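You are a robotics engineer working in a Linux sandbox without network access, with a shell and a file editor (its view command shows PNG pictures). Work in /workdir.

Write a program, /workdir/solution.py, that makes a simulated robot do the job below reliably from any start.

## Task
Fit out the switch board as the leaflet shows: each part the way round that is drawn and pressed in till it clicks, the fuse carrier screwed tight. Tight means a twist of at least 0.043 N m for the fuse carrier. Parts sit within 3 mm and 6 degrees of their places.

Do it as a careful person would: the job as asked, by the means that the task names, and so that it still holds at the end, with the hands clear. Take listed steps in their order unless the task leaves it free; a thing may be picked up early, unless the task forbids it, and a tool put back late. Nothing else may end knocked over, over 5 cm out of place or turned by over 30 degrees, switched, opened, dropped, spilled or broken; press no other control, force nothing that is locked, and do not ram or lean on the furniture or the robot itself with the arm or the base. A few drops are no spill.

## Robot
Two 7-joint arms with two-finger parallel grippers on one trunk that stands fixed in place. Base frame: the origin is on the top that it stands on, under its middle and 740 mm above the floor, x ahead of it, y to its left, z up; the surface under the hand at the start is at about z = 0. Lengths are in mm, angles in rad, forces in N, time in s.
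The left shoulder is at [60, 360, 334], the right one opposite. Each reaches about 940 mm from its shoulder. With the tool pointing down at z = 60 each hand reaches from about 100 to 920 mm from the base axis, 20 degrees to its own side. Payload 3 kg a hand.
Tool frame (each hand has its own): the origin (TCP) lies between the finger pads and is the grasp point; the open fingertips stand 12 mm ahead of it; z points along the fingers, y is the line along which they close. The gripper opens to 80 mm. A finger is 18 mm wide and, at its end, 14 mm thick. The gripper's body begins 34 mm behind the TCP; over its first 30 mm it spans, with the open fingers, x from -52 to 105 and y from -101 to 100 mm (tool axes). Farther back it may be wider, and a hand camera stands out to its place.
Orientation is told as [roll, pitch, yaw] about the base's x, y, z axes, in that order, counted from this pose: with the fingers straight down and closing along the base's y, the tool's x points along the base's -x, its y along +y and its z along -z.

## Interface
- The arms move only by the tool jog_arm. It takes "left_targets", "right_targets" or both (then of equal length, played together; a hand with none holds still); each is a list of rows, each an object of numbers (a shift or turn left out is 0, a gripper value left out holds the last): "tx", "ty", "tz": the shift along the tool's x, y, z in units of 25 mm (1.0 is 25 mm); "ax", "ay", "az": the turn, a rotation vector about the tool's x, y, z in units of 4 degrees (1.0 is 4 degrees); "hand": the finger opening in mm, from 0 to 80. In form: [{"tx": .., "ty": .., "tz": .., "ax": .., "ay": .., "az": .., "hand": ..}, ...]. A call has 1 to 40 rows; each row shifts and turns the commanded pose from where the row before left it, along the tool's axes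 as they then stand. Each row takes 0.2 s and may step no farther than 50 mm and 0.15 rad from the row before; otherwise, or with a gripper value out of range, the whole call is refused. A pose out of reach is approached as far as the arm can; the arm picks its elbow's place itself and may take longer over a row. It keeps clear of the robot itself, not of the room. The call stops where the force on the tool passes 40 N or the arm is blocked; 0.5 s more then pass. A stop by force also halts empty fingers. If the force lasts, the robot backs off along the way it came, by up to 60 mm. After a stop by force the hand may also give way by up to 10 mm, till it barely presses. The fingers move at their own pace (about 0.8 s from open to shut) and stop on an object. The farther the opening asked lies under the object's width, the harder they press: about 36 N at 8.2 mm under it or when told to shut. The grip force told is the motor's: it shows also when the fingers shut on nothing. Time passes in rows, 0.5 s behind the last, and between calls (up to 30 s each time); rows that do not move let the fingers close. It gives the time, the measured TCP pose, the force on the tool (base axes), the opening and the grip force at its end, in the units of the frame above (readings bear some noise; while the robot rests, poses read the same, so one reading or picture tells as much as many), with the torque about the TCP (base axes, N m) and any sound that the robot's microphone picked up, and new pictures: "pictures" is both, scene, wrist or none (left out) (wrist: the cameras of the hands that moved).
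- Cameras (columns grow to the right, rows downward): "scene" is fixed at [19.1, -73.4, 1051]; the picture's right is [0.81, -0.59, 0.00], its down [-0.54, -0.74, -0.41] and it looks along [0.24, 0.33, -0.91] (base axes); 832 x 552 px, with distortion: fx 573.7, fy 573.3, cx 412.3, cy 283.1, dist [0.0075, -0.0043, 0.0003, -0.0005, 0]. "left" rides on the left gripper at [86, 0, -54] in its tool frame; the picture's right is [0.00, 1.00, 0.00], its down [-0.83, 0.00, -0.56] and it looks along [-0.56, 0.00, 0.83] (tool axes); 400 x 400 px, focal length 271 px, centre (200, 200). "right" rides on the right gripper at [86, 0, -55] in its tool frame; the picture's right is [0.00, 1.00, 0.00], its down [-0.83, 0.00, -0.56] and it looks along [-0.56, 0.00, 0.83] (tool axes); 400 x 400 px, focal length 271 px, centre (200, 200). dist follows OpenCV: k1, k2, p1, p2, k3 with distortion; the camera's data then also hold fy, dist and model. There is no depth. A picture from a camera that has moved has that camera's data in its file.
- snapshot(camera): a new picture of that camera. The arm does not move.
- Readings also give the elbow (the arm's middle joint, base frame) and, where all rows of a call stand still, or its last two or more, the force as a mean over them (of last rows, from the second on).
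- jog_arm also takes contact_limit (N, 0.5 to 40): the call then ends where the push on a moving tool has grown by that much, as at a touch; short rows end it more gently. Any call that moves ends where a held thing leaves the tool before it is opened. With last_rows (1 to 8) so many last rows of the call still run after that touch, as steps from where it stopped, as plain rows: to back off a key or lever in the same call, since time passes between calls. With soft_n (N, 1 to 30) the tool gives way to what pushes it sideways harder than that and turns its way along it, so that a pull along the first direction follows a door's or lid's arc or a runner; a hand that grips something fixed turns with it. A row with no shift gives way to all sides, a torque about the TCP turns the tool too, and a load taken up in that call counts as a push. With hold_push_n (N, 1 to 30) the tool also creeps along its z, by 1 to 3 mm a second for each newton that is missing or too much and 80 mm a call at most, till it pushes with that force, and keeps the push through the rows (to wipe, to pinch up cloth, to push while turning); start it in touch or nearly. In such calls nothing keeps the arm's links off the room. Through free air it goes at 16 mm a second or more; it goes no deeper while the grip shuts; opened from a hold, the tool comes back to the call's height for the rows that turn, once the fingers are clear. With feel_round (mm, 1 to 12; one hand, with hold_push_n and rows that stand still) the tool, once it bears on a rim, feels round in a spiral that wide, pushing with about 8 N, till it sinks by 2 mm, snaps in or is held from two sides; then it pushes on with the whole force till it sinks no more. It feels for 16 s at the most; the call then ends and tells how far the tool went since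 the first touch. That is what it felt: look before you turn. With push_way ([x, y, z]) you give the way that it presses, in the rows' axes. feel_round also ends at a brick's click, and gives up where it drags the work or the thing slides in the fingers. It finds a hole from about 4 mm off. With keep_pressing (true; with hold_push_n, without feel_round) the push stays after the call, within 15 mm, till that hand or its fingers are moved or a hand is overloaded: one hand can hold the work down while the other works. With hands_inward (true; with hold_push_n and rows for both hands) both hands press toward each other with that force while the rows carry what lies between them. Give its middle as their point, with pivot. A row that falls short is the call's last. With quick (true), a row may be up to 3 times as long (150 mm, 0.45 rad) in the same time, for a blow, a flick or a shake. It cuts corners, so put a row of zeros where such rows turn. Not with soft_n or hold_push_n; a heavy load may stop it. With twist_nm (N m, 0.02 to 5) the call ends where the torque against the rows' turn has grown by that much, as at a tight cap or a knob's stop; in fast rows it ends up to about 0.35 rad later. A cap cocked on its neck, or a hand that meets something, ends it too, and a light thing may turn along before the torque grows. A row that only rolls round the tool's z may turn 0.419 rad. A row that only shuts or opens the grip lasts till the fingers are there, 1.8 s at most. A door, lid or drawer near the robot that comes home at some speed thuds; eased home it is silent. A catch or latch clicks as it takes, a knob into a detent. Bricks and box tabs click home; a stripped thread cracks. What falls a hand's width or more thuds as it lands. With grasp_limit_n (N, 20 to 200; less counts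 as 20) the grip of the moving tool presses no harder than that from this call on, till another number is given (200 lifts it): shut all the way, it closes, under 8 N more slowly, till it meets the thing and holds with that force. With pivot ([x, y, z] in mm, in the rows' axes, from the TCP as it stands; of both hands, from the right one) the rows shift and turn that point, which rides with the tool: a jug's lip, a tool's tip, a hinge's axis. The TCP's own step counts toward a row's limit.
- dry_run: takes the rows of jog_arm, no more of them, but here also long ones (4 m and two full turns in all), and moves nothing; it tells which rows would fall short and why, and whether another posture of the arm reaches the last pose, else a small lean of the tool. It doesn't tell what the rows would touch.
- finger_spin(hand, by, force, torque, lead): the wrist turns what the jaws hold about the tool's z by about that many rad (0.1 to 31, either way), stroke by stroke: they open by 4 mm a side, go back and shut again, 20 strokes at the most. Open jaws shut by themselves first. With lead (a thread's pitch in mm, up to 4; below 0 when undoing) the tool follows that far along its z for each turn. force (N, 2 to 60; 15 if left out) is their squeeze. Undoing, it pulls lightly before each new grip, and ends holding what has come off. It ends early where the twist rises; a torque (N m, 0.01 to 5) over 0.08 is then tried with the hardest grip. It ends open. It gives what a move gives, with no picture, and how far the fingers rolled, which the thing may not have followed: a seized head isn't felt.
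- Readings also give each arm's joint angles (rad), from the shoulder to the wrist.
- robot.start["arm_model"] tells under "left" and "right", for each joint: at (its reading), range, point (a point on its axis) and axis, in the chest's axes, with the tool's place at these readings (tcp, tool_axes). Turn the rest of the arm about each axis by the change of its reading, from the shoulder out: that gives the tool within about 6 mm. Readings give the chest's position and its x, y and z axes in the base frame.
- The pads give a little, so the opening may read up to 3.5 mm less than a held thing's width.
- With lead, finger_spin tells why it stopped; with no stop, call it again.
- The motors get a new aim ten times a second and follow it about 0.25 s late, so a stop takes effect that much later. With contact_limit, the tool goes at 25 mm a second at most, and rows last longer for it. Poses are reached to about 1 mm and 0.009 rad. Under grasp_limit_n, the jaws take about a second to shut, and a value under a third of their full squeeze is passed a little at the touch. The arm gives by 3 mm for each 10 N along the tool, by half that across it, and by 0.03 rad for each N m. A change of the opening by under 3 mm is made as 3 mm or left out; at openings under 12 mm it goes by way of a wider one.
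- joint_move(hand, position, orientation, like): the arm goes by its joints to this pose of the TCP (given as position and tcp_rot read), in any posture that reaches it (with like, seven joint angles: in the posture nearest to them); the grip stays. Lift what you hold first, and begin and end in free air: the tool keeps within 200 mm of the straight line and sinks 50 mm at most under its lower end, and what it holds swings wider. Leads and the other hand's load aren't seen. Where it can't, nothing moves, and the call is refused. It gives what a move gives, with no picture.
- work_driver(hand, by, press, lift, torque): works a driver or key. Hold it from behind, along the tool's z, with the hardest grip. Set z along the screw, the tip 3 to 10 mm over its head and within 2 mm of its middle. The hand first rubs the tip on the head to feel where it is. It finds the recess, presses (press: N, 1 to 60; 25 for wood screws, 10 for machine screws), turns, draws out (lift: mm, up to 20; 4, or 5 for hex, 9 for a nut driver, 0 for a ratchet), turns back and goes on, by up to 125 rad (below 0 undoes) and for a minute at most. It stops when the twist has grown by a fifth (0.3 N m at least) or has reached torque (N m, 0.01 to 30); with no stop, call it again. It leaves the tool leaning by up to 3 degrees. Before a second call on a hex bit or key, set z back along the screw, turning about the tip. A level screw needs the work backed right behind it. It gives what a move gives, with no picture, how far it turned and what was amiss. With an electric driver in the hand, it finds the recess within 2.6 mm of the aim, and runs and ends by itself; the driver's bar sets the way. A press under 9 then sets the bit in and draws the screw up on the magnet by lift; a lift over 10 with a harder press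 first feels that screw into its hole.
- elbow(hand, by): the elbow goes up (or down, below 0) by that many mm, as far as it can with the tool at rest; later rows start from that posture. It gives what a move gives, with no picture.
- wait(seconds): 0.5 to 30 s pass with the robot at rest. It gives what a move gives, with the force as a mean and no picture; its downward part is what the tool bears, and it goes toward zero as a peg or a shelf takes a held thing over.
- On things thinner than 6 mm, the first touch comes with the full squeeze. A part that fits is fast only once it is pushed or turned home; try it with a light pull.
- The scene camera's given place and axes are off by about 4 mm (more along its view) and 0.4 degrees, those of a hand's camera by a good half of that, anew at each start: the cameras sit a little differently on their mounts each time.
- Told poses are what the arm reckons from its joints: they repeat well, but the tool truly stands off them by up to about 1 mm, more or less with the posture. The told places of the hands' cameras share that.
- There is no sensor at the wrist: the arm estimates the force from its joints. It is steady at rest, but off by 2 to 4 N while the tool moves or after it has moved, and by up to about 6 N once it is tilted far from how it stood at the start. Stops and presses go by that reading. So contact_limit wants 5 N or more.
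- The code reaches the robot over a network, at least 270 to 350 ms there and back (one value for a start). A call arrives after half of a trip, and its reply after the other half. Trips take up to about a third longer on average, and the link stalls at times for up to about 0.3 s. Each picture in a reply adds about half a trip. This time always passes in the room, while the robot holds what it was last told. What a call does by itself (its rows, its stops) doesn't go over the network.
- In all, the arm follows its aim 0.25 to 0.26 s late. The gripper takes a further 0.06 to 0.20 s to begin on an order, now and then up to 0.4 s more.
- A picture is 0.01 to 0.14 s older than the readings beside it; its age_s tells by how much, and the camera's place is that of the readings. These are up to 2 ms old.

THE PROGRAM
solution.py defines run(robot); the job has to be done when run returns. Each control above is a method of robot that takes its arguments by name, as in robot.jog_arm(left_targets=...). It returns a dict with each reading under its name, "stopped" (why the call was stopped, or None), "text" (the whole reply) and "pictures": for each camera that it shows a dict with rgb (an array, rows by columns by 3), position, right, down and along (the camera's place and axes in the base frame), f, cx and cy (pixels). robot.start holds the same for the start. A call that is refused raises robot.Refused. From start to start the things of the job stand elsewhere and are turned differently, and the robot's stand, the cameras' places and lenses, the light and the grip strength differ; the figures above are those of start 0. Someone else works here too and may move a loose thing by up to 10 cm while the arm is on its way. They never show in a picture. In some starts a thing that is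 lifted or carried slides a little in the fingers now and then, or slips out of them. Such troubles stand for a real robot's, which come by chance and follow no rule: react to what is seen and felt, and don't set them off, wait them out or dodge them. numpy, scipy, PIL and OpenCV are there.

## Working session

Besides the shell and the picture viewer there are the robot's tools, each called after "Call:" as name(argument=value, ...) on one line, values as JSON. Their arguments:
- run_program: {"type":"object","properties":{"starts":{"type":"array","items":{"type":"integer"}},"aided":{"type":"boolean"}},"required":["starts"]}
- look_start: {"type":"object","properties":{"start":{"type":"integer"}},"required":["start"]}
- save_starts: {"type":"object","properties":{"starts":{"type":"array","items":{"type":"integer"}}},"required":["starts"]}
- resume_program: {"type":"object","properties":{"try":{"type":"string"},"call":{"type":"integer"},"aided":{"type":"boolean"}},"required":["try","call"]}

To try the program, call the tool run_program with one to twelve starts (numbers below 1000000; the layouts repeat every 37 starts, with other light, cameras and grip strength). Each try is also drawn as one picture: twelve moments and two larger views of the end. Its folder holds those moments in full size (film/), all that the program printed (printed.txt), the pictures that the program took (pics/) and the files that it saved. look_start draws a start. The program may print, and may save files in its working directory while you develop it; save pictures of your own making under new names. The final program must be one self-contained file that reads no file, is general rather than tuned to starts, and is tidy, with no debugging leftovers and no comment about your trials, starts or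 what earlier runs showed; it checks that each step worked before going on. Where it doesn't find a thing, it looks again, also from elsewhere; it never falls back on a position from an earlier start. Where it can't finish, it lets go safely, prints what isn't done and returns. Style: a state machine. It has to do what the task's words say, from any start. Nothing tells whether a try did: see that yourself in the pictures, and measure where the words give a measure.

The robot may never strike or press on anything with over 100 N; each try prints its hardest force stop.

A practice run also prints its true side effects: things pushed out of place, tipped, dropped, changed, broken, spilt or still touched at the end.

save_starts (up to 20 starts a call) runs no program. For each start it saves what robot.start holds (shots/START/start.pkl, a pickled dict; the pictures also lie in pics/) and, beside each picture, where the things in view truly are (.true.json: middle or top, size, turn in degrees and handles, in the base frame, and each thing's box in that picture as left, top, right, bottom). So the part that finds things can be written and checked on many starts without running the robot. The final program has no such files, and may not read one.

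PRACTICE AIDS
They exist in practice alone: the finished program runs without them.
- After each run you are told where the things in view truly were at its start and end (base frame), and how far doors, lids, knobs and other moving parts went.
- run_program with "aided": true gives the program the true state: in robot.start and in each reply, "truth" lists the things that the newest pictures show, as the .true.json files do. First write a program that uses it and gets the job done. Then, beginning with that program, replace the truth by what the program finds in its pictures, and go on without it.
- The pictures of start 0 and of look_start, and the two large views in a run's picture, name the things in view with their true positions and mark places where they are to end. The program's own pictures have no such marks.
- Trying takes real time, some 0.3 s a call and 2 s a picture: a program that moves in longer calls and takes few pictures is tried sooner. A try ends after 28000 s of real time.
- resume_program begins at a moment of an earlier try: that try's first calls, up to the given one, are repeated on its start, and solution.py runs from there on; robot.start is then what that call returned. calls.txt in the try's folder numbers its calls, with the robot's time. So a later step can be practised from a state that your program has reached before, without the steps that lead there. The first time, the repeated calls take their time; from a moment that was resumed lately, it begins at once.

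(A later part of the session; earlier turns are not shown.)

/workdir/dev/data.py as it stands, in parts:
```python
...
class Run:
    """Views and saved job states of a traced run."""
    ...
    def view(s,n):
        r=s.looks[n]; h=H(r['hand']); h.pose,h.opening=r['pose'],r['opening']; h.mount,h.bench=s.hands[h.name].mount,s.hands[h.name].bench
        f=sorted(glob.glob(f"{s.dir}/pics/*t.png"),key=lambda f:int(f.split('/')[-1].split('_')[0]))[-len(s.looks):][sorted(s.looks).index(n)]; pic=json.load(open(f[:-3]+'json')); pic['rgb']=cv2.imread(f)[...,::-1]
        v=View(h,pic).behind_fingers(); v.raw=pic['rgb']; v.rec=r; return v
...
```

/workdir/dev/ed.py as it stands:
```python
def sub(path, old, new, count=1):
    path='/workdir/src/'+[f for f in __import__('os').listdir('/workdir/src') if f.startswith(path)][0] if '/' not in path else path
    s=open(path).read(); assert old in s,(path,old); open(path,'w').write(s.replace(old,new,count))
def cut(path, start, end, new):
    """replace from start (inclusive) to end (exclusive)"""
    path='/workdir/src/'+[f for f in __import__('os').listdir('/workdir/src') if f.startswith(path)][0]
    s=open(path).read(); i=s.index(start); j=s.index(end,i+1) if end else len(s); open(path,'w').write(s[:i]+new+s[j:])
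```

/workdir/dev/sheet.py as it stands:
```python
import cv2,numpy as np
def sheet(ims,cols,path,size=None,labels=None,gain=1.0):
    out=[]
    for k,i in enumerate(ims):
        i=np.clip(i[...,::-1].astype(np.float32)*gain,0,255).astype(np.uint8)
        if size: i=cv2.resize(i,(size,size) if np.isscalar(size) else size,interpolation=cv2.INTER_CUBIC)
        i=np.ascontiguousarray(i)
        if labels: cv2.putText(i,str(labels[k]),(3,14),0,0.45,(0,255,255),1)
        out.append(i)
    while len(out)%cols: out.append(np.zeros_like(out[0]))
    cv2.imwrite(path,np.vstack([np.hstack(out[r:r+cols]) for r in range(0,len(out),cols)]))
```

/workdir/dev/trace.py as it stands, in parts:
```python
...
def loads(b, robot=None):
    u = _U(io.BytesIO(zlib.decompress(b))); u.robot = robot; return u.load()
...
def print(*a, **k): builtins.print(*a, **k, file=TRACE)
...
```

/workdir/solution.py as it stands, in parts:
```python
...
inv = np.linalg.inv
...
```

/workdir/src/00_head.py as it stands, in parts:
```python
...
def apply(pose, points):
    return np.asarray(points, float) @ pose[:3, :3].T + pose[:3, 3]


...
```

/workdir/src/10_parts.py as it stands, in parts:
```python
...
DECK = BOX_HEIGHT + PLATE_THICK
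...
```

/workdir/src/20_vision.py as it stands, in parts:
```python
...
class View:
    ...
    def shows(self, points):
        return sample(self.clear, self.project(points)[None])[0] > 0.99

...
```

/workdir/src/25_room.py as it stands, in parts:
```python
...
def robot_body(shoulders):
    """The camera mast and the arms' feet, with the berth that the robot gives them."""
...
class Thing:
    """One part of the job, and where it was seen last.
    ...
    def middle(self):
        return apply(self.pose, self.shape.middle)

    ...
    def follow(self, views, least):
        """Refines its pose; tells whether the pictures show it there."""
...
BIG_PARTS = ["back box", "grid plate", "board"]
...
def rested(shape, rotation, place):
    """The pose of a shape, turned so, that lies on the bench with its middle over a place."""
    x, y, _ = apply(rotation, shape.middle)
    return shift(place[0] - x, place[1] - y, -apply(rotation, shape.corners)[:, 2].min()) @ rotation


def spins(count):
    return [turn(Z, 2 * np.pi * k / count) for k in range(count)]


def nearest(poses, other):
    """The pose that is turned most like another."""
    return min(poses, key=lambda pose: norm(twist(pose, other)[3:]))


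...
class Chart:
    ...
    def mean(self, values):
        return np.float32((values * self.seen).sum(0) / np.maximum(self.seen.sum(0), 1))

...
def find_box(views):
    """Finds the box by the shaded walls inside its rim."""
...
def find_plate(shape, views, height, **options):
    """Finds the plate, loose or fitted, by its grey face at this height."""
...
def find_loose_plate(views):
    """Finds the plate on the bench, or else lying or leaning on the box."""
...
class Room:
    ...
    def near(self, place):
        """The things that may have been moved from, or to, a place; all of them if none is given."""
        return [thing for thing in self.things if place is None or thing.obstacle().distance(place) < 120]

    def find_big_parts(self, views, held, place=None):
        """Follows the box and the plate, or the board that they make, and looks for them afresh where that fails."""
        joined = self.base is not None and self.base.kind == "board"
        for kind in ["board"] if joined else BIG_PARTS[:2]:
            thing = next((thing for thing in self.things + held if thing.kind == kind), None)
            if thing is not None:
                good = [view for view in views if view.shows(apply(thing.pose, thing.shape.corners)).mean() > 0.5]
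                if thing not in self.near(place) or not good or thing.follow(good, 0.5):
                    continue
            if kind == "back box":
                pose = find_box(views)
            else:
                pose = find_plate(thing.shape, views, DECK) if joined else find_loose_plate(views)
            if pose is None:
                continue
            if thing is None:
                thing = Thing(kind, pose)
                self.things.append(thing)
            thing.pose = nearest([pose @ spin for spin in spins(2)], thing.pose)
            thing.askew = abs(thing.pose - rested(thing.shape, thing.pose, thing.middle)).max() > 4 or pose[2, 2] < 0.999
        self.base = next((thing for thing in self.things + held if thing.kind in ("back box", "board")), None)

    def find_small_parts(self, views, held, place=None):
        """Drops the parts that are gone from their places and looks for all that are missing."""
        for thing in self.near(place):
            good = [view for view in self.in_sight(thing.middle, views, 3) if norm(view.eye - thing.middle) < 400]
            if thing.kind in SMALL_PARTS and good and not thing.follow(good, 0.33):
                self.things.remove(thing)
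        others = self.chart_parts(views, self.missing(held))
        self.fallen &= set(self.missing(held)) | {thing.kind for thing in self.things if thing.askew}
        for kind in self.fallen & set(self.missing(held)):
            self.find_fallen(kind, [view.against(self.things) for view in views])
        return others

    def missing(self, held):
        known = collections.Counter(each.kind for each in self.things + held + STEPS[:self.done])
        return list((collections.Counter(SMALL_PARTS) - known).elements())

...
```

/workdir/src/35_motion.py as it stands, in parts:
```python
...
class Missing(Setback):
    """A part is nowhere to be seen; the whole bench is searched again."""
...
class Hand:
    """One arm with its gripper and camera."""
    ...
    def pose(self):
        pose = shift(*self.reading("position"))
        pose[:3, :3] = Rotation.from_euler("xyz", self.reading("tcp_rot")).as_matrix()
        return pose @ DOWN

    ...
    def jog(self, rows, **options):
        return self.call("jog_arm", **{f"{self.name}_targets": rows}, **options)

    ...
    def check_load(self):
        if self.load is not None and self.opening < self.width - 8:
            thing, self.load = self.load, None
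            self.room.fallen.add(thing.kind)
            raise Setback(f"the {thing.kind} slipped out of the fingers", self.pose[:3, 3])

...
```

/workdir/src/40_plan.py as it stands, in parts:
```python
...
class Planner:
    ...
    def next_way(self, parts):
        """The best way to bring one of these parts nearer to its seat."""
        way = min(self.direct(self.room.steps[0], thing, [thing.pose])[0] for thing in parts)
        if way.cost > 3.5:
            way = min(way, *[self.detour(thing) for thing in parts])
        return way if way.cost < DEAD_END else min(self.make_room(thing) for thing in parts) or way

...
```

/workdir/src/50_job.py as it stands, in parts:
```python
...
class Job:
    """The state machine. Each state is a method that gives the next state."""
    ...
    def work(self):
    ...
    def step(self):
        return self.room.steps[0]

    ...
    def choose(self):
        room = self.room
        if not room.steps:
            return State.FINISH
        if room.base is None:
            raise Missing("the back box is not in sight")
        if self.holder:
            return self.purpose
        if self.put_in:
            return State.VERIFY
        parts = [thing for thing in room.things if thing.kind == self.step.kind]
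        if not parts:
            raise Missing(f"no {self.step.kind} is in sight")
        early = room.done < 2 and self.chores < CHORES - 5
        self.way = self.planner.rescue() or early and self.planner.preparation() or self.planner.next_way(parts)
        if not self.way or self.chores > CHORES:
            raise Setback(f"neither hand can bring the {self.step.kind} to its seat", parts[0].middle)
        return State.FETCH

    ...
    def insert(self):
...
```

```bash
cd /workdir && cat dev/data.py && cat dev/mk.py dev/trace.py dev/h4.py && cat dev/show.py && cat dev/ed.py && ls runs | tail -20
```

```text
import pickle,sys; sys.path.insert(0,'dev')
from sheet import *
exec(open('dev/lib.py').read())
exec(open('dev/trace.py').read().split('import builtins')[0])
NM={'socket module':'socket','regulator knob':'knob','wooden back box':'back box'}
def true_pose(t):
    n=NM.get(t['name'],t['name']); sh=SHAPES[n]
    return n,shift(*t['centre'])@turn(Z,t['yaw']*DEG)@turn(Y,-t['tilt']*DEG)@shift(*-sh.middle)
def truths(r): return [true_pose(t) for t in r['truth'] if NM.get(t['name'],t['name']) in SHAPES]
np.set_printoptions(precision=2,suppress=True,linewidth=220)
class H:
    def __init__(s,name): s.name=name; s.mount=np.eye(4); s.bench=np.array([4.4,.25,-.28])
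class Run:
    """Views and saved job states of a traced run."""
    def __init__(s,name):
        s.dir=glob.glob(f'runs/{name}*')[0]; looks,s.saves=pickle.load(open(s.dir+'/log.pkl','rb')); s.looks={r['n']:r for r in looks}
        last=s.job(max(s.saves)[0]); s.hands={h.name:h for h in last.hands}
    def job(s,n,state=None): return loads(s.saves[max(k for k in s.saves if k[0]<=n and state in (None,k[1]))])
    def view(s,n):
        r=s.looks[n]; h=H(r['hand']); h.pose,h.opening=r['pose'],r['opening']; h.mount,h.bench=s.hands[h.name].mount,s.hands[h.name].bench
        f=sorted(glob.glob(f"{s.dir}/pics/*t.png"),key=lambda f:int(f.split('/')[-1].split('_')[0]))[-len(s.looks):][sorted(s.looks).index(n)]; pic=json.load(open(f[:-3]+'json')); pic['rgb']=cv2.imread(f)[...,::-1]
        v=View(h,pic).behind_fingers(); v.raw=pic['rgb']; v.rec=r; return v
def overlay(sh,T,v,size=320,reach=2,backdrop='table',pad=10):
    P,d,w,_=find_edges(sh,T,v,reach,backdrop); px=v.project(P); a=np.clip(v.project(apply(T,sh.corners)),0,400)
    m=(a.min(0)+a.max(0))/2; s=size/(np.ptp(a,axis=0).max()+pad); A=np.array([[s,0,size/2-m[0]*s],[0,s,size/2-m[1]*s]])
    im=cv2.warpAffine(np.uint8(255*(np.clip(v.image,0,255)/255)**.7),A,(size,size),flags=cv2.INTER_CUBIC)
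    for q,dd,ww in zip(px@A[:,:2].T+A[:,2],d,w): cv2.circle(im,tuple(int(round(a)) for a in q),1,(0,255,255) if abs(dd)<.8 and ww>.1 else (255,0,255),-1)
    return im
"""mk.py [stop=STATE,n] [resume=run,call,STATE] [hook=file]"""
import sys,glob,pickle,base64
a=dict(x.split('=') for x in sys.argv[1:])
s=''.join(open(f).read() for f in sorted(glob.glob('/workdir/src/*.py')))+open('/workdir/dev/trace.py').read()
stop=a.get('stop'); s+='STOP = %r\n'%((stop.split(',')[0],int(stop.split(',')[1])) if stop else None,)
res=None
if 'resume' in a:
    run,n,st=a['resume'].split(','); saves=pickle.load(open(glob.glob(f'/workdir/runs/{run}*/log.pkl')[0],'rb'))[1]
    res=(int(n),st,base64.b64encode(saves[int(n),st]).decode())
s+='RESUME = %r\nHOOK = None\n'%(res,)
if 'hook' in a: s+=open(a['hook']).read()
open('/workdir/solution.py','w').write(s); compile(s,'solution.py','exec')


# ---- development tracing ----
import pickle, io, base64, zlib, time, traceback
np.set_printoptions(suppress=True, linewidth=200, precision=2)
G = globals()
class _P(pickle.Pickler):
    def persistent_id(s, o):
        if isinstance(o, _R): return 'robot'
        if isinstance(o, State): return 'state ' + o.name
        if isinstance(o, type) and G.get(o.__name__) is o: return 'cls ' + o.__name__
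        if isinstance(o, Shape):
            for k, v in SHAPES.items():
                if v is o: return 'shape ' + k
        if isinstance(o, dict) and 'rgb' in o: return 'none'
class _U(pickle.Unpickler):
    robot = None
    def persistent_load(s, p):
        a, _, b = p.partition(' ')
        return {'robot': lambda: s.robot, 'state': lambda: State[b], 'cls': lambda: G[b], 'shape': lambda: SHAPES[b], 'none': lambda: None}[a]()
def dumps(o):
    f = io.BytesIO(); _P(f).dump(o); return zlib.compress(f.getvalue())
def loads(b, robot=None):
    u = _U(io.BytesIO(zlib.decompress(b))); u.robot = robot; return u.load()
class _R:
    def __init__(s, robot): s.r, s.n, s.start, s.Refused, s.truth, s.state, s.looks, s.saves, s.clock = robot, 0, robot.start, robot.Refused, None, '', [], {}, 0
    def __getattr__(s, name):
        def call(**kw):
            r = getattr(s.r, name)(**kw)
            s.n += 1
            s.truth = r.get('truth'); s.clock = r.get('clock', s.clock)
            if name == 'joint_move' and abs(np.array(r[kw['hand'] + '_joint angles']) - kw['like']).max() > 0.25: print('   #%d POSTURE' % s.n, np.array(kw['like']), r[kw['hand'] + '_joint angles'])
            if name != 'snapshot':
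                odd = {k: v for k, v in r.items() if 'joints allow' not in k and not k.startswith('stopped') and k not in ('text', 'stops so far', 'pictures', 'truth', 'clock', 'stopped') and not k.startswith(('left_', 'right_', 'chest', 'stopped in'))}
                if odd or r.get('stopped') or 'hold_push_n' in kw or name not in ('jog_arm', 'joint_move'):
                    h = kw.get('hand') or ('left' if 'left_targets' in kw else 'right')
                    print('   #%d' % s.n, name, str(r.get('stopped'))[:90], odd, 'F', r.get(h + '_force'), 'w', r.get(h + '_gripper_width'))
            return r
        return call
import builtins
TRACE = io.StringIO()
def print(*a, **k): builtins.print(*a, **k, file=TRACE)
def true_near(robot, p):
    T = [t for t in robot.truth or [] if norm(np.array(t['centre']) - p) < 25]
    return [(t['name'], (np.array(t['centre']) - p).round(1).tolist(), t['yaw'], t.get('tilt')) for t in T]
def install(job, R):
    look, follow, grip = Hand.look, Thing.follow, Hand.measure_grip
    def _look(h):
        v = look(h)
        R.looks.append(dict(n=R.n, hand=h.name, state=R.state, pose=h.pose, opening=h.opening, mount=h.mount, bench=h.bench, truth=R.truth,
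                            load=h.load and h.load.kind, grip=h.grip, step=job.room.steps and job.room.steps[0].kind, done=job.room.done))
        return v
    def _follow(t, views, *a, **k):
        p = t.pose; n0 = len(FITS); ok = follow(t, views, *a, **k); d = twist(p, t.pose)
        if R.state in ('FETCH', 'INSERT', 'VERIFY', 'PRESS') or not ok: print('   #%d follow' % R.n, t.kind, ok, np.array(FITS[n0:]), (t.pose - p)[:3, 3], '%.1f' % (norm(d[3:]) / DEG), true_near(R, t.middle) if VERBOSE else '')
        return ok
    def _grip(h, *a, **k):
        p = h.grip; n0 = len(FITS); r = grip(h, *a, **k); d = twist(np.eye(4), h.grip @ inv(p))
        print('   #%d grip' % R.n, np.array(FITS[n0:] if len(FITS) - n0 < 4 else [FITS[n0], max(FITS[n0:]), FITS[-1]]), (h.grip - p)[:3, 3], d[3:] / DEG)
        return r
    f0, t0 = G['fit'], G['tell_apart']
    def _fit(*a, **k):
        r = f0(*a, **k); FITS.append(r[1]); return r
    def _tell(*a, **k):
        r = t0(*a, **k); FITS.append(-max(x[1] for x in r.values())); return r
    G['fit'], G['tell_apart'] = _fit, _tell
    Hand.look, Thing.follow, Hand.measure_grip = _look, _follow, _grip
    for st in State:
        if st is State.END: continue
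        def wrap(fn, st=st):
            def go(self):
                R.state = st.name; R.saves[R.n, st.name] = dumps(self); c = time.process_time(); n0 = len(FITS)
                if st is not State.CHOOSE: print('#%d %.0fs %s %s' % (R.n, R.clock, st.name, self.step.kind if self.room.steps else ''))
                if STOP and (st.name, self.room.done) == STOP: return State.END
                try: out = fn(self)
                except Setback: raise
                except Exception: print('CRASH', traceback.format_exc()[-700:]); raise
                if st is State.CHOOSE and out is State.FETCH:
                    w = self.way; print('   way %.1f' % w.cost, w.thing.kind, w.thing.middle.round(), w.hand.name, w.purpose.name, 'tilt %.0f' % (np.arccos(min(1, -(w.thing.pose @ inv(w.grip))[2, 2])) / DEG), 'w', w.width, 'cpu %.1f' % (time.process_time() - c))
                if st is State.HAND_OVER: print('   fits', np.array(FITS[n0:]))
                if st in (State.SURVEY, State.LOOK_AROUND):
                    print('   things', '; '.join('%s%s %d,%d' % (t.kind, '!' if t.sure else '', *t.middle[:2]) for t in self.room.things), 'clutter', len(self.room.clutter))
                return out
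            return go
        setattr(Job, st.name.lower(), wrap(getattr(Job, st.name.lower())))
FITS, VERBOSE = [], True
def Job_fresh(job, R): return [Hand(h.name, h.arm, R, h.readings, job.room).parked for h in job.hands]
def run(robot):
    R = _R(robot)
    if RESUME:
        R.n, first, blob = RESUME
        job = loads(base64.b64decode(blob), R); job.hands[0].readings.update(robot.start)
        for h, f in zip(job.hands, Job_fresh(job, R)): h.parked = f
    else:
        job, first = Job(R), 'RISE'
    install(job, R)
    if first != 'RISE': Job.rise = lambda self: State[first]
    try:
        HOOK(job, R) if HOOK else job.work()
    except Exception:
        traceback.print_exc(); print(traceback.format_exc()[-900:])
    finally:
        R.saves[R.n, 'LAST'] = dumps(job)
        pickle.dump((R.looks, R.saves), open('log.pkl', 'wb'))
        print('END #%d %.0fs fitted %d cpu %.0f' % (R.n, R.clock, job.room.done, time.process_time()))
        open('trace.txt', 'w').write(TRACE.getvalue()); builtins.print(TRACE.getvalue().splitlines()[-1])
def HOOK(job,R):
    first=[STEPS[i] for i in (0,9,11,5,12)]; STEPS[:]=first+[s for s in STEPS if s not in first]
    Planner.preparation=lambda s: NO_WAY
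    job.work()
"""show.py run [from [to]] : condensed trace; -v for all lines"""
import sys,glob,re
v='-v' in sys.argv; a=[x for x in sys.argv[1:] if x!='-v']
lo=int(a[1]) if len(a)>1 else 0; hi=int(a[2]) if len(a)>2 else 1e9
for f in sorted(glob.glob(f'/workdir/runs/{a[0]}*/printed.txt')):
    print('==',f.split('/')[-2]); n=0; out=[]; seq=[]; f=f.replace('printed','trace') if glob.glob(f.replace('printed','trace')) else f
    for l in open(f):
        l=l.rstrip(); m=re.match(r'\s*#(\d+)',l); n=int(m[1]) if m else n
        if not lo<=n<=hi: continue
        if v: out.append(re.sub(r' +',' ',re.sub(r'\[\(.*','',l))[:190]); continue
        m=re.match(r'#\d+ \d+s (\w+) ?(.*)',l)
        if m: seq.append(m[1][0]+m[1][1].lower()+(':'+m[2].split()[-1][:4] if m[1]=='VERIFY' and m[2] else '')); continue
        odd=not l.startswith(' ') or 'POSTURE' in l or 'passed its limit' in l or ('False' in l and 'follow' in l) or 'out of reach' in l or 'felt' in l or ('pressed' in l and 'snap' not in l) or 'left the' in l or 'NOTE' in l
        if odd:
            if seq: out.append('  '+' '.join(seq)); seq=[]
            out.append('#%d '%n+re.sub(r' +',' ',re.sub(r'\[\(.*','',l))[:170])
    if seq: out.append('  '+' '.join(seq))
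    print('\n'.join(out))
def sub(path, old, new, count=1):
    path='/workdir/src/'+[f for f in __import__('os').listdir('/workdir/src') if f.startswith(path)][0] if '/' not in path else path
    s=open(path).read(); assert old in s,(path,old); open(path,'w').write(s.replace(old,new,count))
def cut(path, start, end, new):
    """replace from start (inclusive) to end (exclusive)"""
    path='/workdir/src/'+[f for f in __import__('os').listdir('/workdir/src') if f.startswith(path)][0]
    s=open(path).read(); i=s.index(start); j=s.index(end,i+1) if end else len(s); open(path,'w').write(s[:i]+new+s[j:])
026_start3
026_start5
027_start37
027_start41
027_start43
027_start44
027_start46
027_start47
028_start44
028_start46
028_start47
028_start48
028_start49
028_start50
029_start48
029_start49
029_start50
029_start51
029_start52
029_start53
```

```bash
cd /workdir && cat dev/plan1.py dev/lay.py dev/lib.py; sed -n 95,145p src/30_arm.py
```

```text
exec(open('dev/lay.py').read())
def simulate(job,s):
    room=job.room; P=job.planner; out=[]; t0=time.time(); n=0
    while room.steps and n<30:
        step=room.steps[0]; parts=[t for t in room.things if t.kind==step.kind]
        if parts:
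            way=P.preparation() if room.done<2 else NO_WAY; tag='P' if way else ''
            way=way or P.next_way(parts); th=way.thing or parts[0]
            txt='%s%s%s%s %.1f'%(tag,'B'*bool(way.spare),th.kind.split()[-1][:4],tuple(th.middle[:2].round().astype(int).tolist()),way.cost)
            if way and way.purpose is State.SET_DOWN:
                room.things.remove(th)
                poses,later=P.destinations(th,th.pose,way.spare); c,_=P.grasp_costs(way.hand,th,poses,[way.grip]*len(poses),way.width)
                th.pose=poses[(c+later).argmin()]; n+=1; room.things.append(th)
                out.append(txt+('>%d,%d'%tuple(th.middle[:2]) if th is room.base else '')); continue
            room.things.remove(th)
            if way.cost>3.5: out.append(txt+'!!'*(not way))
        room.done+=1; room.base.kind='board'; room.base.shape=board(STEPS[:room.done])
    print(s,' '.join(out).replace(', ',','),'%.0fs'%(time.time()-t0),flush=True)
for s in sys.argv[1:]:
    if '_' in s:
        R=Run(s); job=R.job(min(k[0] for k in R.saves if k[1]=='CHOOSE'),'CHOOSE'); job.planner.site=None
    else: job=layout(int(s))
    simulate(job,s)
exec(open('dev/data.py').read())
class Fake:
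    Refused=RuntimeError
    def __init__(s,start): s.start=start
def layout(s):
    T={}
    for f in glob.glob(f'shots/{s}/pics/*.true.json'):
        d=json.load(open(f)); d=d if isinstance(d,list) else d.get('things',d)
        for t in d: T[(t['name'],tuple(round(x) for x in t['centre']))]=t
    job=Job(Fake(pickle.load(open(f'shots/{s}/start.pkl','rb')))); room=job.room; room.leaflets=[]
    for t in T.values():
        t.setdefault('tilt',0)
        if NM.get(t['name'],t['name']) in SHAPES and abs(t['centre'][2])<30:
            n,p=true_pose(t); room.things.append(Thing(n,rested(SHAPES[n],p,t['centre'])))
        elif abs(t['centre'][2]-133)<3: room.leaflets.append(leaflet(shift(*t['centre'][:2])@turn(Z,(t['yaw']+90)*DEG)@shift(-97)))
    ys=[t.middle[1]+(110 if t.kind in BIG_PARTS else 45) for t in room.things]
    room.edge=max(max(ys),545); room.neighbour=Obstacle.between((0,room.edge+85,0),(725,2000,115))
    room.base=next(t for t in room.things if t.kind=='back box')
    for h in job.hands: put(h,h.parked)
    return job
def put(h,q):
    P=h.arm.tool_poses(q[None])[0]; h.readings[h.name+'_joint angles']=q; h.readings[h.name+'_position']=P[:3,3]; h.readings[h.name+'_tcp_rot']=Rotation.from_matrix((P@DOWN)[:3,:3]).as_euler('xyz')
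import glob,pickle,sys,time,json
for f in sorted(glob.glob('/workdir/src/*.py')): exec(compile(open(f).read(),f,'exec'))
np.set_printoptions(suppress=True,linewidth=220,precision=2)
        """Postures that reach each pose, sampled along the last joint; nan where there is none."""
        axes, shoulder, elbow, wrist = self.axes, self.shoulder, self.points[3], self.points[4]
        whole = poses @ inv(self.tool)
        outward = poses[:, :3, 3] - shoulder
        level = whole[:, :3, :3].transpose(0, 2, 1) @ np.cross(Z, outward)[..., None]
        d7 = self.SWINGS - angle_about(axes[6], axes[5], level[..., 0])[:, None]
        back = spun(axes[6], -d7)
        rotation = whole[:, None, :3, :3] @ back
        carried = times(back, wrist - self.points[6]) + self.points[6]
        stretch = times(whole[:, None, :3, :3], carried) + whole[:, None, :3, 3] - shoulder
        a, b = wrist - elbow, shoulder - elbow
        cosine = (a @ a + b @ b - (stretch ** 2).sum(-1)) / (2 * norm(a) * norm(b))
        folded = angle_about(axes[3], a, b)
        d4 = folded - np.arccos(np.where(abs(cosine) <= 1, cosine, np.nan))
        bend = spun(axes[3], d4)
        seen = times(bend.swapaxes(-1, -2), b) - a
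        d5, d6 = two_turns(axes[4], axes[5], times(rotation.swapaxes(-1, -2), -stretch), seen)
        upper = rotation @ (bend @ spun(axes[4], d5) @ spun(axes[5], d6)).swapaxes(-1, -2)
        d1, d2 = two_turns(axes[0], axes[1], axes[2], upper @ axes[2])
        left = (spun(axes[0], d1) @ spun(axes[1], d2)).swapaxes(-1, -2) @ upper
        across = unit(np.cross(axes[2], axes[3]))
        d3 = angle_about(axes[2], across, left @ across)
        joints = np.stack(np.broadcast_arrays(d1, d2, d3, d4, d5, d6, d7), -1) + self.at
        middle = (self.low + self.high) / 2
        joints = (joints - middle + np.pi) % (2 * np.pi) - np.pi + middle
        return np.moveaxis(joints, 2, 0).reshape(len(poses), -1, 7)

    def strain(self, joints):
        """How awkward postures are; inf at a joint's end."""
        spare = np.minimum(joints - self.low, self.high - joints)
        cost = 0.35 * abs(joints[..., 2]) + 0.25 * abs(joints[..., 4]) + 1.0 * (joints[..., 5] < 0.1)
        cost += 4 * np.maximum(0.22 - spare, 0).sum(-1) + 2 * np.maximum(0.8 - joints[..., 3], 0)
        cost += 0.5 * np.maximum(abs(joints[..., [0, 2]]) - 1.3, 0).sum(-1)
        return np.where(spare.min(-1) > 0.03, cost, np.inf)

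    def follow(self, joints, poses):
        """Where short straight moves to the poses leave the joints; nan if they fall short."""
        for _ in range(7):
            moves = self.links(joints)
            tool = moves[:, 6] @ self.tool
            error = np.c_[(poses - tool)[:, :3, 3] / 300,
                          Rotation.from_matrix(poses[:, :3, :3] @ tool[:, :3, :3].swapaxes(1, 2)).as_rotvec()]
            axes = times(moves[..., :3, :3], self.axes)
            points = times(moves[..., :3, :3], self.points) + moves[..., :3, 3]
            jacobian = np.concatenate([np.cross(axes, tool[:, None, :3, 3] - points) / 300, axes], 2)
            step = times(jacobian, np.linalg.solve(jacobian.swapaxes(1, 2) @ jacobian + 1e-4 * np.eye(6),
                                                   error[..., None])[..., 0])
            joints = joints + step / np.maximum(1, abs(step).max(1, keepdims=True) / 0.25)
        return np.where(norm(error)[:, None] < 0.004, joints, np.nan)
```

```bash
cd /workdir && python3 - <<'E'
import re
s=open('dev/data.py').read()
s=s.replace("def job(s,n,state=None): return loads(s.saves[max(k for k in s.saves if k[0]<=n and state in (None,k[1]))])",
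"""def job(s,n,state=None):
        j=loads(s.saves[max(k for k in s.saves if k[0]<=n and state in (None,k[1]))]); j.room.__dict__.setdefault('fallen',set()); return j""")
s=s.replace("class H:","Thing.askew=False; Job.place=None; Job.looked=False\nclass H:")
open('dev/data.py','w').write(s)
E
python3 dev/show.py 029_start50 560 760 | cut -c1-200 | head -40; python3 dev/show.py 029_start52 560 760 | cut -c1-200 | head -40;  python3 dev/show.py 029_start53 | cut -c1-200 | head -40
```

```text
== 029_start50
  Ha In Ve:lamp Fe Se Fe Ha
#622  #622 POSTURE [ 1.63 0.35 -0.94 2.46 1.81 0.82 -2.38] [1.108, -0.108, -0.429, 2.639, 0.848, 0.264, -1.323]
#622  #622 joint_move stopped (left hand): the held thing left the tool; the commanded pose is now the measured {'heard': 'thud'} F [0.3, -1.7, 2.1] w 0.0
#622 HAND_OVER: the fuse holder slipped out of the fingers
  Re Lo Fe Se Fe Se
#662 CHOOSE: neither hand can bring the fuse holder to its seat
  Re Lo
#664 CHOOSE: neither hand can bring the fuse holder to its seat
  Re Lo
#675 CHOOSE: neither hand can bring the fuse holder to its seat
  Re Lo
#685 CHOOSE: neither hand can bring the fuse holder to its seat
  Re Su
#695 CHOOSE: neither hand can bring the fuse holder to its seat
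  Re Lo
#719 CHOOSE: neither hand can bring the fuse holder to its seat
  Re Lo
#728 CHOOSE: neither hand can bring the fuse holder to its seat
  Re Lo
#736 CHOOSE: neither hand can bring the fuse holder to its seat
  Re Lo
#744 CHOOSE: neither hand can bring the fuse holder to its seat
  Re Su
#754 CHOOSE: neither hand can bring the fuse holder to its seat
== 029_start52
  In
#581  felt [ 8.42 -3.91 -1.59 -0. -0.02 -0.01]
  Sc Ve:carr Fe Fe In
#607  #607 POSTURE [ 0.52 -0.01 0.21 2.63 0. 0.51 -1.4 ] [0.216, 0.014, 0.278, 2.674, -0.017, 0.45, -1.068]
#607  #607 joint_move stopped (left hand): the held thing left the tool; the commanded pose is now the measured {'heard': 'thud'} F [-0.3, 0.0, -1.0] w 0.0
#607 INSERT: the knob slipped out of the fingers
  Re Lo Fe Se Fe In
#647  felt [-0.66 1.16 8.34 0.01 0. -0.02]
#647 INSERT: the knob did not enter its seat
  Re In
#658  felt [-3.45 2.54 8.2 -0. -0.01 0.02]
#658 INSERT: the knob did not enter its seat
  Re In
#669  felt [-2.85 0.39 8.17 -0. -0.01 0.01]
#669 INSERT: the knob did not enter its seat
  Re In
#680  felt [-0.32 -0.82 8.07 -0. -0.01 0.02]
#680 INSERT: the knob did not enter its seat
  Re In
#691  felt [-1.33 -1.69 8.23 0. -0.01 0.01]
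#691 INSERT: the knob did not enter its seat
  Re In
#702  felt [-1.33 0.99 7.95 -0. -0.01 0. ]
#702 INSERT: the knob did not enter its seat
  Re In
#713  felt [-2.22 0.76 7.77 -0.01 -0. 0.02]
#713 INSERT: the knob did not enter its seat
  Re In
#724  felt [-2.09 -0.24 7.66 -0. -0.01 -0.01]
#724 INSERT: the knob did not enter its seat
  Re In
#735  felt [-2.64 0.92 7.83 0. -0. 0. ]
#735 INSERT: the knob did not enter its seat
  Re In
#746  felt [-2.99 -1.41 7.62 -0. -0.01 0.01]
#746 INSERT: the knob did not enter its seat
  Re In
#757  felt [-3.85 0.43 6.92 0.01 -0. -0. ]
#757 INSERT: the knob did not enter its seat
== 029_start53
  Ri Su Fe Se Fe Se Fe Se Fe Se Fe Se Fe In Ve:plat Fe Ha In Ve:swit Fe Ha In Ve:swit Fe Se Fe Ha In Ve:swit Fe
#278  #278 jog_arm stopped in row 4 (right hand): the held thing left the tool; the commanded pose is now the {} F [-0.6, 2.1, -0.7] w 0.0
#278 FETCH: the white switch slipped out of the fingers
  Re Lo
#283  #283 POSTURE [ 0.59 -0.94 0.14 1.5 0.31 1.5 0.34] [1.897, -0.791, 0.113, 1.457, -0.787, 1.709, 0.993]
#284  #284 POSTURE [ 0.5 -1.21 0.51 1.59 0.52 1.62 0.19] [0.883, -1.002, 0.627, 1.614, 0.12, 1.506, 0.452]
#285  #285 POSTURE [ 0.37 -1.28 0.88 1.6 0.65 1.34 0.41] [0.787, -0.73, 1.105, 1.628, -0.147, 1.196, 0.876]
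  Fe
#288 FETCH: the right arm has no free way
  Re
#289  #289 jog_arm None {'right hand out of reach, approached as far as the arm can': 'row 1 (row 1: the arm would meet the other arm; short by 6.0 mm and 0.0 rad)'} F [-0.9, 
  Fe
#292  #292 POSTURE [-0.24 0.92 2.77 2.11 0.1 1.16 0.75] [1.381, -0.845, 0.267, 2.012, 1.059, 1.723, 0.082]
#293  #293 POSTURE [-0.36 1.33 2.71 2.27 0.18 1.52 0.3 ] [-0.955, 1.087, 2.812, 2.229, 0.562, 1.724, -0.12]
#294  #294 POSTURE [-0.42 1.29 2.46 2.13 -0.15 1.72 0.06] [-0.887, 0.963, 2.52, 2.128, 0.171, 1.726, -0.344]
#295  #295 POSTURE [-0.54 0.91 2.28 1.87 -0.29 1.6 -0.03] [-0.843, 0.667, 2.344, 1.871, -0.03, 1.562, -0.269]
  Se Fe Se Fe Se
#337 CHOOSE: neither hand can bring the white switch to its seat
  Re Lo
#341 CHOOSE: neither hand can bring the white switch to its seat
  Re Lo
#349 CHOOSE: neither hand can bring the white switch to its seat
  Re Su
#355 CHOOSE: neither hand can bring the white switch to its seat
  Re Lo
#379 CHOOSE: neither hand can bring the white switch to its seat
  Re Lo
#389 CHOOSE: neither hand can bring the white switch to its seat
  Re Lo
#396 CHOOSE: neither hand can bring the white switch to its seat
  Re Lo
#404 CHOOSE: neither hand can bring the white switch to its seat
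  Re Su
#411 CHOOSE: neither hand can bring the white switch to its seat
  Re Lo
#433 CHOOSE: neither hand can bring the white switch to its seat
  Re Lo
#444 CHOOSE: neither hand can bring the white switch to its seat
  Re Lo
```

```bash
cd /workdir && cat > dev/t30.py <<'E'
exec(open('dev/data.py').read())
def tell(job,w):
    if not w: print('  NO WAY'); return
    tool=w.thing.pose@inv(w.grip)
    print('  way %.1f'%w.cost,w.thing.kind,w.thing.middle.round(),w.hand.name,w.purpose.name,'tool z',tool[:3,2].round(2),'tcp',tool[:3,3].round(),'w',w.width)
    if w.goal is not None:
        t2=w.goal@inv(w.grip); print('     goal',w.goal[:3,3].round(),'zaxis',w.goal[:3,2].round(2),'tool z',t2[:3,2].round(2),'tcp',t2[:3,3].round())
for run,n,kind in (('029_start50',640,'fuse holder'),('029_start50',662,'fuse holder'),('029_start53',288,'white switch'),('029_start53',337,'white switch')):
    R=Run(run); job=R.job(n,'CHOOSE'); room=job.room
    room.body=robot_body([h.arm.shoulder for h in job.hands])
    for h in job.hands: h.snags=[]
    parts=[t for t in room.things if t.kind==kind]
    print(run,n,[(t.middle.round(),t.pose[:3,2].round(2)) for t in parts], job.holder)
    if not parts: continue
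    t0=time.time(); tell(job,job.planner.next_way(parts)); print('  %.1fs'%(time.time()-t0))
R=Run('029_start52')
ks=[n for n in sorted(R.looks) if 607<n<648]; print(ks,[R.looks[n]['state'] for n in ks])
job=R.job(608,'LOOK_AROUND'); room=job.room; room.fallen={'knob'}
views=[R.view(n) for n in ks if R.looks[n]['state']=='LOOK_AROUND']
t0=time.time(); room.find_big_parts(views,[],job.setback.place*(1,1,0)); room.find_small_parts(views,[],job.setback.place*(1,1,0)); print(time.time()-t0)
print([(t.kind,t.middle.round(),t.pose[:3,2].round(2),t.askew) for t in room.things])
parts=[t for t in room.things if t.kind=='knob']
t0=time.time(); tell(job,job.planner.next_way(parts)); print('  %.1fs'%(time.time()-t0))
E
python3 dev/t30.py
```

```text
029_start50 640 [(array([316.,  -1.,  17.]), array([ 0.,  0., -1.]))] <__main__.Hand object at 0x7f4f3730ed70>
  way 2.5 fuse holder [316.  -1.  17.] left SET_DOWN tool z [-0.15  0.23 -0.96] tcp [316.  -1.  29.] w 48.0
     goal [433.  45.  14.] zaxis [ 0.43  0.83 -0.34] tool z [ 0.37  0.72 -0.59] tcp [425.  30.  20.]
  5.2s
029_start50 662 [(array([316.,  -1.,  17.]), array([ 0.,  0., -1.]))] <__main__.Hand object at 0x7f4f377df790>
  way 2.4 fuse holder [316.  -1.  17.] right SET_DOWN tool z [-0.15  0.23 -0.96] tcp [316.  -1.  29.] w 48.0
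     goal [427. -25.  14.] zaxis [-0.43 -0.83 -0.34] tool z [-0.37 -0.72 -0.59] tcp [435. -10.  20.]
  5.1s
029_start53 288 [(array([ 87., 118.,  18.]), array([ 0., -0., -1.]))] None
  way 5.0 white switch [ 87. 118.  18.] right SET_DOWN tool z [-0.07  0.27 -0.96] tcp [ 86. 123.  39.] w 48.0
     goal [491.  -4.  14.] zaxis [ 0.22 -0.91 -0.34] tool z [ 0.19 -0.79 -0.59] tcp [485.  21.  17.]
  3.5s
029_start53 337 [(array([ 87., 118.,  18.]), array([ 0., -0., -1.]))] <__main__.Hand object at 0x7f4f3733b690>
  way 5.0 white switch [ 87. 118.  18.] right SET_DOWN tool z [-0.07  0.27 -0.96] tcp [ 87. 118.  32.] w 48.0
     goal [479.  -4.  14.] zaxis [-0.26 -0.9  -0.34] tool z [-0.23 -0.78 -0.59] tcp [484.  13.  20.]
  3.5s
[609, 613, 615, 618, 620, 625, 632, 634, 639, 641] ['LOOK_AROUND', 'LOOK_AROUND', 'LOOK_AROUND', 'FETCH', 'FETCH', 'SET_DOWN', 'FETCH', 'FETCH', 'INSERT', 'INSERT']
4.600541353225708
[('fuse stand', array([264., 586.,  11.]), array([ 0., -0.,  1.]), False), ('board', array([416.,  22.,  42.]), array([-0.,  0.,  1.]), False), ('knob', array([406., 164.,   8.]), array([-0.,  0., -1.]), False)]
  way 19.6 knob [406. 164.   8.] right SET_DOWN tool z [ 0.01 -0.28 -0.96] tcp [406. 164.  16.] w 28.0
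     goal [210.  -2.  18.] zaxis [ 0.05 -0.94 -0.34] tool z [ 0.04 -0.81 -0.59] tcp [210.  -2.  18.]
  1.8s
```

```bash
cd /workdir && python3 - <<'E'
import sys; sys.path.insert(0,'dev')
from ed import *
cut('25','    def find_big_parts(','    def find_small_parts(','''    def find_big_parts(self, views, held, place=None):
        """Follows the box and the plate, or the board that they make, and looks for them afresh where that fails."""
        joined = self.base is not None and self.base.kind == "board"
        for kind in ["board"] if joined else BIG_PARTS[:2]:
            thing = next((thing for thing in self.things + held if thing.kind == kind), None)
            if thing is not None:
                good = [view for view in views if view.shows(apply(thing.pose, thing.shape.corners)).mean() > 0.5]
                if thing not in self.near(place) or not good or thing.follow(good, 0.5):
                    continue
            if kind == "back box":
                pose = find_box(views)
            else:
                pose = find_plate(self.base.shape, views, DECK) if joined else find_loose_plate(views)
            if pose is None:
                continue
            if thing is None:
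                thing = self.base if joined else Thing(kind, pose)
                self.things.append(thing)
            thing.pose = nearest([pose @ spin for spin in spins(2)], thing.pose) if self.done > 1 else pose
            thing.askew = abs(pose - rested(thing.shape, pose, thing.middle)).max() > 4 or pose[2, 2] < 0.999
            self.base = self.base if kind == "grid plate" else thing

''')
sub('50','''        if room.base is None:
            raise Missing("the back box is not in sight")
''','''        if room.base not in room.things + self.held:
            raise Missing("the back box is not in sight")
''')
sub('50','''        if not parts:
            raise Missing(f"no {self.step.kind} is in sight")
''','''        lost = room.fallen & set(room.missing([])) if self.setbacks < 4 else ()
        if lost or not parts:
            raise Missing(f"no {min(lost, default=self.step.kind)} is in sight")
''')
E
cat > dev/hdrop.py <<'E'
def HOOK(job,R):
    """fault injection: lets go of the load now and then"""
    global PATIENCE
    PATIENCE=8
    rng=np.random.default_rng(int(abs(R.start['pictures']['scene']['position'][0])*1000))
    swing,fetch=Hand.swing,Job.fetch; count=[0]
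    def drop(h):
        count[0]+=1
        print('INJECT #%d'%R.n,h.load.kind,'at',h.pose[:3,3].round(),R.state)
        h.jog([{'hand':min(h.opening+14,80.)}]); h.jog([{},{}]); h.jog([{'hand':0.}]); h.check_load()
    def _swing(h,joints,pose=None,halvings=2):
        if h.load is not None and halvings==2 and job.setbacks<2 and h.partner.load is None and rng.random()<P_LEG*(1+2*(R.state=='INSERT')):
            swing(h,h.joints+(joints-h.joints)*rng.uniform(0.3,1),None,2); drop(h)
        return swing(h,joints,pose,halvings)
    def _fetch(self):
        out=fetch(self)
        if self.holder and job.setbacks<2 and rng.random()<P_LIFT: drop(self.holder)
        return out
    Hand.swing,Job.fetch=_swing,_fetch
    job.work()
P_LEG,P_LIFT=0.09,0.08
E
python3 - <<'E'
s=open('/workdir/dev/trace.py').read()
s=s.replace("""'%s%s %d,%d' % (t.kind, '!' if t.sure else '', *t.middle[:2])""","""'%s%s %d,%d%s' % (t.kind, '!' if t.sure else '', *t.middle[:2], ' ASKEW z%.0f' % t.middle[2] if t.askew else '')""")
open('/workdir/dev/trace.py','w').write(s)
E
python3 dev/mk.py hook=dev/hdrop.py
```

```text
(no output)
```

Call:
run_program(starts=[54,55,56,57], aided=true)

```text
start 54: the program ran to its end; ended at 1302 s after 578 calls; force stops 0; side effects: none; picture: runs/030_start54/film.png
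truly, at the start (base frame, mm): wooden back box middle [358.0, 230.0, 25.0], turned -90.0 degrees; grid plate middle [422.0, 544.0, 8.0], turned 178.0 degrees; white switch middle [423.0, 17.0, 11.0], turned 87.0 degrees; white switch middle [115.0, 50.0, 11.0], turned -46.0 degrees; white switch middle [203.0, 110.0, 11.0], turned -167.0 degrees; white switch middle [170.0, -47.0, 11.0], turned -89.0 degrees; fan regulator middle [425.0, -162.0, 22.0], turned -20.0 degrees; socket module middle [493.0, 303.0, 16.0], turned -50.0 degrees; red switch middle [483.0, 130.0, 11.0], turned 81.0 degrees; pilot lamp middle [282.0, -150.0, 11.0], turned -90.0 degrees; fuse holder middle [313.0, -27.0, 11.0], turned 40.0 degrees; charging port middle [195.0, 189.0, 11.0], turned 115.0 degrees; fuse carrier middle [210.0, 288.0, 8.0], turned -66.0 degrees; regulator knob middle [231.0, 362.0, 8.0], turned -144.0 degrees; leaflet middle [648.0, 232.0, 133.0], turned -91.0 degrees; key chart middle [587.0, -410.0, 133.0], turned -90.0 degrees
truly, at the end (base frame, mm): wooden back box middle [358.0, 229.0, 25.0], turned -90.0 degrees; grid plate middle [358.0, 229.0, 50.0], turned 90.0 degrees; white switch middle [321.0, 171.0, 55.0], turned 90.0 degrees; white switch middle [321.0, 218.0, 54.0], turned 90.0 degrees; white switch middle [321.0, 194.0, 55.0], turned 90.0 degrees; white switch middle [324.0, 278.0, 62.0], turned -90.0 degrees; fan regulator middle [425.0, -162.0, 22.0], turned -20.0 degrees; socket module middle [493.0, 303.0, 16.0], turned -50.0 degrees; red switch middle [483.0, 130.0, 11.0], turned 81.0 degrees; pilot lamp middle [282.0, -150.0, 11.0], turned -90.0 degrees; fuse holder middle [510.0, -11.0, 11.0], turned 71.0 degrees; charging port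 middle [195.0, 189.0, 11.0], turned 115.0 degrees; fuse carrier middle [456.0, -72.0, 8.0], turned -155.0 degrees; regulator knob middle [231.0, 362.0, 8.0], turned -144.0 degrees; drive middle [382.0, 695.0, 58.0], turned -180.0 degrees; wireless adaptor middle [276.0, 695.0, 28.0], turned -90.0 degrees
END #568 1302s fitted 4 cpu 140

start 55: the program ran to its end; ended at 1023 s after 443 calls; force stops 1, the hardest at 40 N; side effects: np key was pushed out of place; np key was pushed out of place; picture: runs/030_start55/film.png
truly, at the start (base frame, mm): wooden back box middle [354.0, 451.0, 25.0], turned -90.0 degrees; grid plate middle [391.0, 677.0, 8.0], turned -85.0 degrees; white switch middle [479.0, 383.0, 11.0], turned -179.0 degrees; white switch middle [310.0, 213.0, 11.0], turned 54.0 degrees; white switch middle [396.0, 177.0, 11.0], turned -19.0 degrees; white switch middle [466.0, 309.0, 11.0], turned 104.0 degrees; fan regulator middle [515.0, 79.0, 22.0], turned 158.0 degrees; socket module middle [487.0, 178.0, 16.0], turned 96.0 degrees; red switch middle [219.0, 246.0, 11.0], turned 52.0 degrees; pilot lamp middle [250.0, 82.0, 11.0], turned -164.0 degrees; fuse holder middle [315.0, 299.0, 11.0], turned -107.0 degrees; charging port middle [317.0, 130.0, 11.0], turned 136.0 degrees; fuse carrier middle [186.0, 612.0, 8.0], turned -176.0 degrees; regulator knob middle [201.0, 673.0, 8.0], turned -145.0 degrees; key cap middle [356.0, 5.0, 7.0], turned -113.0 degrees; key cap middle [360.0, -50.0, 7.0], turned 166.0 degrees
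truly, at the end (base frame, mm): wooden back box middle [371.0, 121.0, 25.0], turned -90.0 degrees; grid plate middle [371.0, 121.0, 50.0], turned 90.0 degrees; white switch middle [352.0, -133.0, 11.0], turned -154.0 degrees; white switch middle [430.0, -10.0, 11.0], turned 114.0 degrees; white switch middle [401.0, -137.0, 11.0], turned -138.0 degrees; white switch middle [334.0, 63.0, 55.0], turned 90.0 degrees; fan regulator middle [515.0, 79.0, 22.0], turned 158.0 degrees; socket module middle [489.0, 177.0, 16.0], turned 92.0 degrees; red switch middle [217.0, 246.0, 11.0], turned 51.0 degrees; pilot lamp middle [250.0, 82.0, 11.0], turned -164.0 degrees; fuse holder middle [253.0, 196.0, 11.0], turned 71.0 degrees; charging port middle [441.0, -190.0, 11.0], turned 167.0 degrees; fuse carrier middle [186.0, 612.0, 8.0], turned -176.0 degrees; regulator knob middle [201.0, 673.0, 8.0], turned -145.0 degrees; fuse stand middle [263.0, 685.0, 12.0], turned -90.0 degrees
END #443 1023s fitted 2 cpu 193

start 56: the program ran to its end; ended at 1815 s after 865 calls; force stops 0; side effects: none; picture: runs/030_start56/film.png
truly, at the start (base frame, mm): wooden back box middle [358.0, 430.0, 25.0], turned -90.0 degrees; grid plate middle [423.0, 646.0, 8.0], turned -87.0 degrees; white switch middle [487.0, 482.0, 11.0], turned 30.0 degrees; white switch middle [213.0, 530.0, 11.0], turned 91.0 degrees; white switch middle [433.0, 141.0, 11.0], turned 162.0 degrees; white switch middle [529.0, 105.0, 11.0], turned 167.0 degrees; fan regulator middle [360.0, 254.0, 22.0], turned 97.0 degrees; socket module middle [288.0, 265.0, 16.0], turned -166.0 degrees; pilot lamp middle [368.0, 113.0, 11.0], turned 158.0 degrees; fuse holder middle [179.0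, 417.0, 11.0], turned -161.0 degrees; charging port middle [197.0, 69.0, 11.0], turned -21.0 degrees; fuse carrier middle [99.0, 690.0, 8.0], turned -20.0 degrees; regulator knob middle [306.0, 754.0, 8.0], turned -1.0 degrees; key chart middle [587.0, -210.0, 133.0], turned -90.0 degrees; key cap middle [356.0, 5.0, 7.0], turned -113.0 degrees; key cap middle [360.0, -50.0, 7.0], turned 166.0 degrees
truly, at the end (base frame, mm): wooden back box middle [414.0, 385.0, 25.0], turned -44.0 degrees; grid plate middle [414.0, 385.0, 50.0], turned -44.0 degrees; white switch middle [432.0, 420.0, 55.0], turned -44.0 degrees; white switch middle [449.0, 403.0, 55.0], turned -44.0 degrees; white switch middle [415.0, 436.0, 55.0], turned -45.0 degrees; white switch middle [398.0, 452.0, 55.0], turned -44.0 degrees; fan regulator middle [474.0, 379.0, 58.0], turned -44.0 degrees; socket module middle [271.0, 240.0, 16.0], turned -166.0 degrees; red switch middle [511.0, 169.0, 11.0], turned -105.0 degrees; pilot lamp middle [430.0, 0.0, 11.0], turned 128.0 degrees; fuse holder middle [471.0, 80.0, 11.0], turned 76.0 degrees; charging port middle [390.0, 70.0, 11.0], turned 34.0 degrees; fuse carrier middle [99.0, 690.0, 8.0], turned -20.0 degrees
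END #865 1815s fitted 6 cpu 231

start 57: the program ran to its end; ended at 3001 s after 1390 calls; force stops 0; side effects: none; picture: runs/030_start57/film.png
truly, at the start (base frame, mm): wooden back box middle [358.0, 130.0, 25.0], turned -90.0 degrees; grid plate middle [421.0, 353.0, 8.0], turned -96.0 degrees; white switch middle [230.0, 291.0, 11.0], turned 32.0 degrees; white switch middle [190.0, -18.0, 11.0], turned -12.0 degrees; white switch middle [484.0, 120.0, 11.0], turned -55.0 degrees; white switch middle [370.0, -222.0, 11.0], turned 95.0 degrees; fan regulator middle [603.0, -175.0, 22.0], turned -49.0 degrees; socket module middle [370.0, -68.0, 16.0], turned -141.0 degrees; red switch middle [218.0, 67.0, 11.0], turned 133.0 degrees; pilot lamp middle [269.0, -62.0, 11.0], turned -128.0 degrees; fuse holder middle [70.0, 64.0, 11.0], turned 82.0 degrees; charging port middle [268.0, -198.0, 11.0], turned -116.0 degrees; fuse carrier middle [493.0, 190.0, 8.0], turned -176.0 degrees; regulator knob middle [184.0, 388.0, 8.0], turned 130.0 degrees; leaflet middle [633.0, 100.0, 133.0], turned -90.0 degrees; fuse stand middle [263.0, 385.0, 12.0], turned -90.0 degrees
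truly, at the end (base frame, mm): wooden back box middle [357.0, 129.0, 25.0], turned -90.0 degrees; grid plate middle [357.0, 129.0, 50.0], turned -90.0 degrees; white switch middle [394.0, 117.0, 54.0], turned -90.0 degrees; white switch middle [394.0, 164.0, 55.0], turned -90.0 degrees; white switch middle [394.0, 140.0, 55.0], turned -90.0 degrees; white switch middle [394.0, 187.0, 55.0], turned -90.0 degrees; fan regulator middle [394.0, 82.0, 58.0], turned -90.0 degrees; socket module middle [320.0, 176.0, 52.0], turned -90.0 degrees; red switch middle [320.0, 140.0, 54.0], turned -90.0 degrees; pilot lamp middle [320.0, 117.0, 54.0], turned 90.0 degrees; fuse holder middle [320.0, 93.0, 53.0], turned -90.0 degrees; charging port middle [320.0, 70.0, 53.0], turned -90.0 degrees; fuse carrier middle [320.0, 93.0, 67.0], turned 108.0 degrees; regulator knob middle [394.0, 82.0, 78.0], turned 64.0 degrees; network card middle [329.0, 694.0, 36.0], turned 180.0 degrees; drive middle [382.0, 595.0, 58.0], turned -180.0 degrees
END #1381 3000s fitted 13 cpu 283
```

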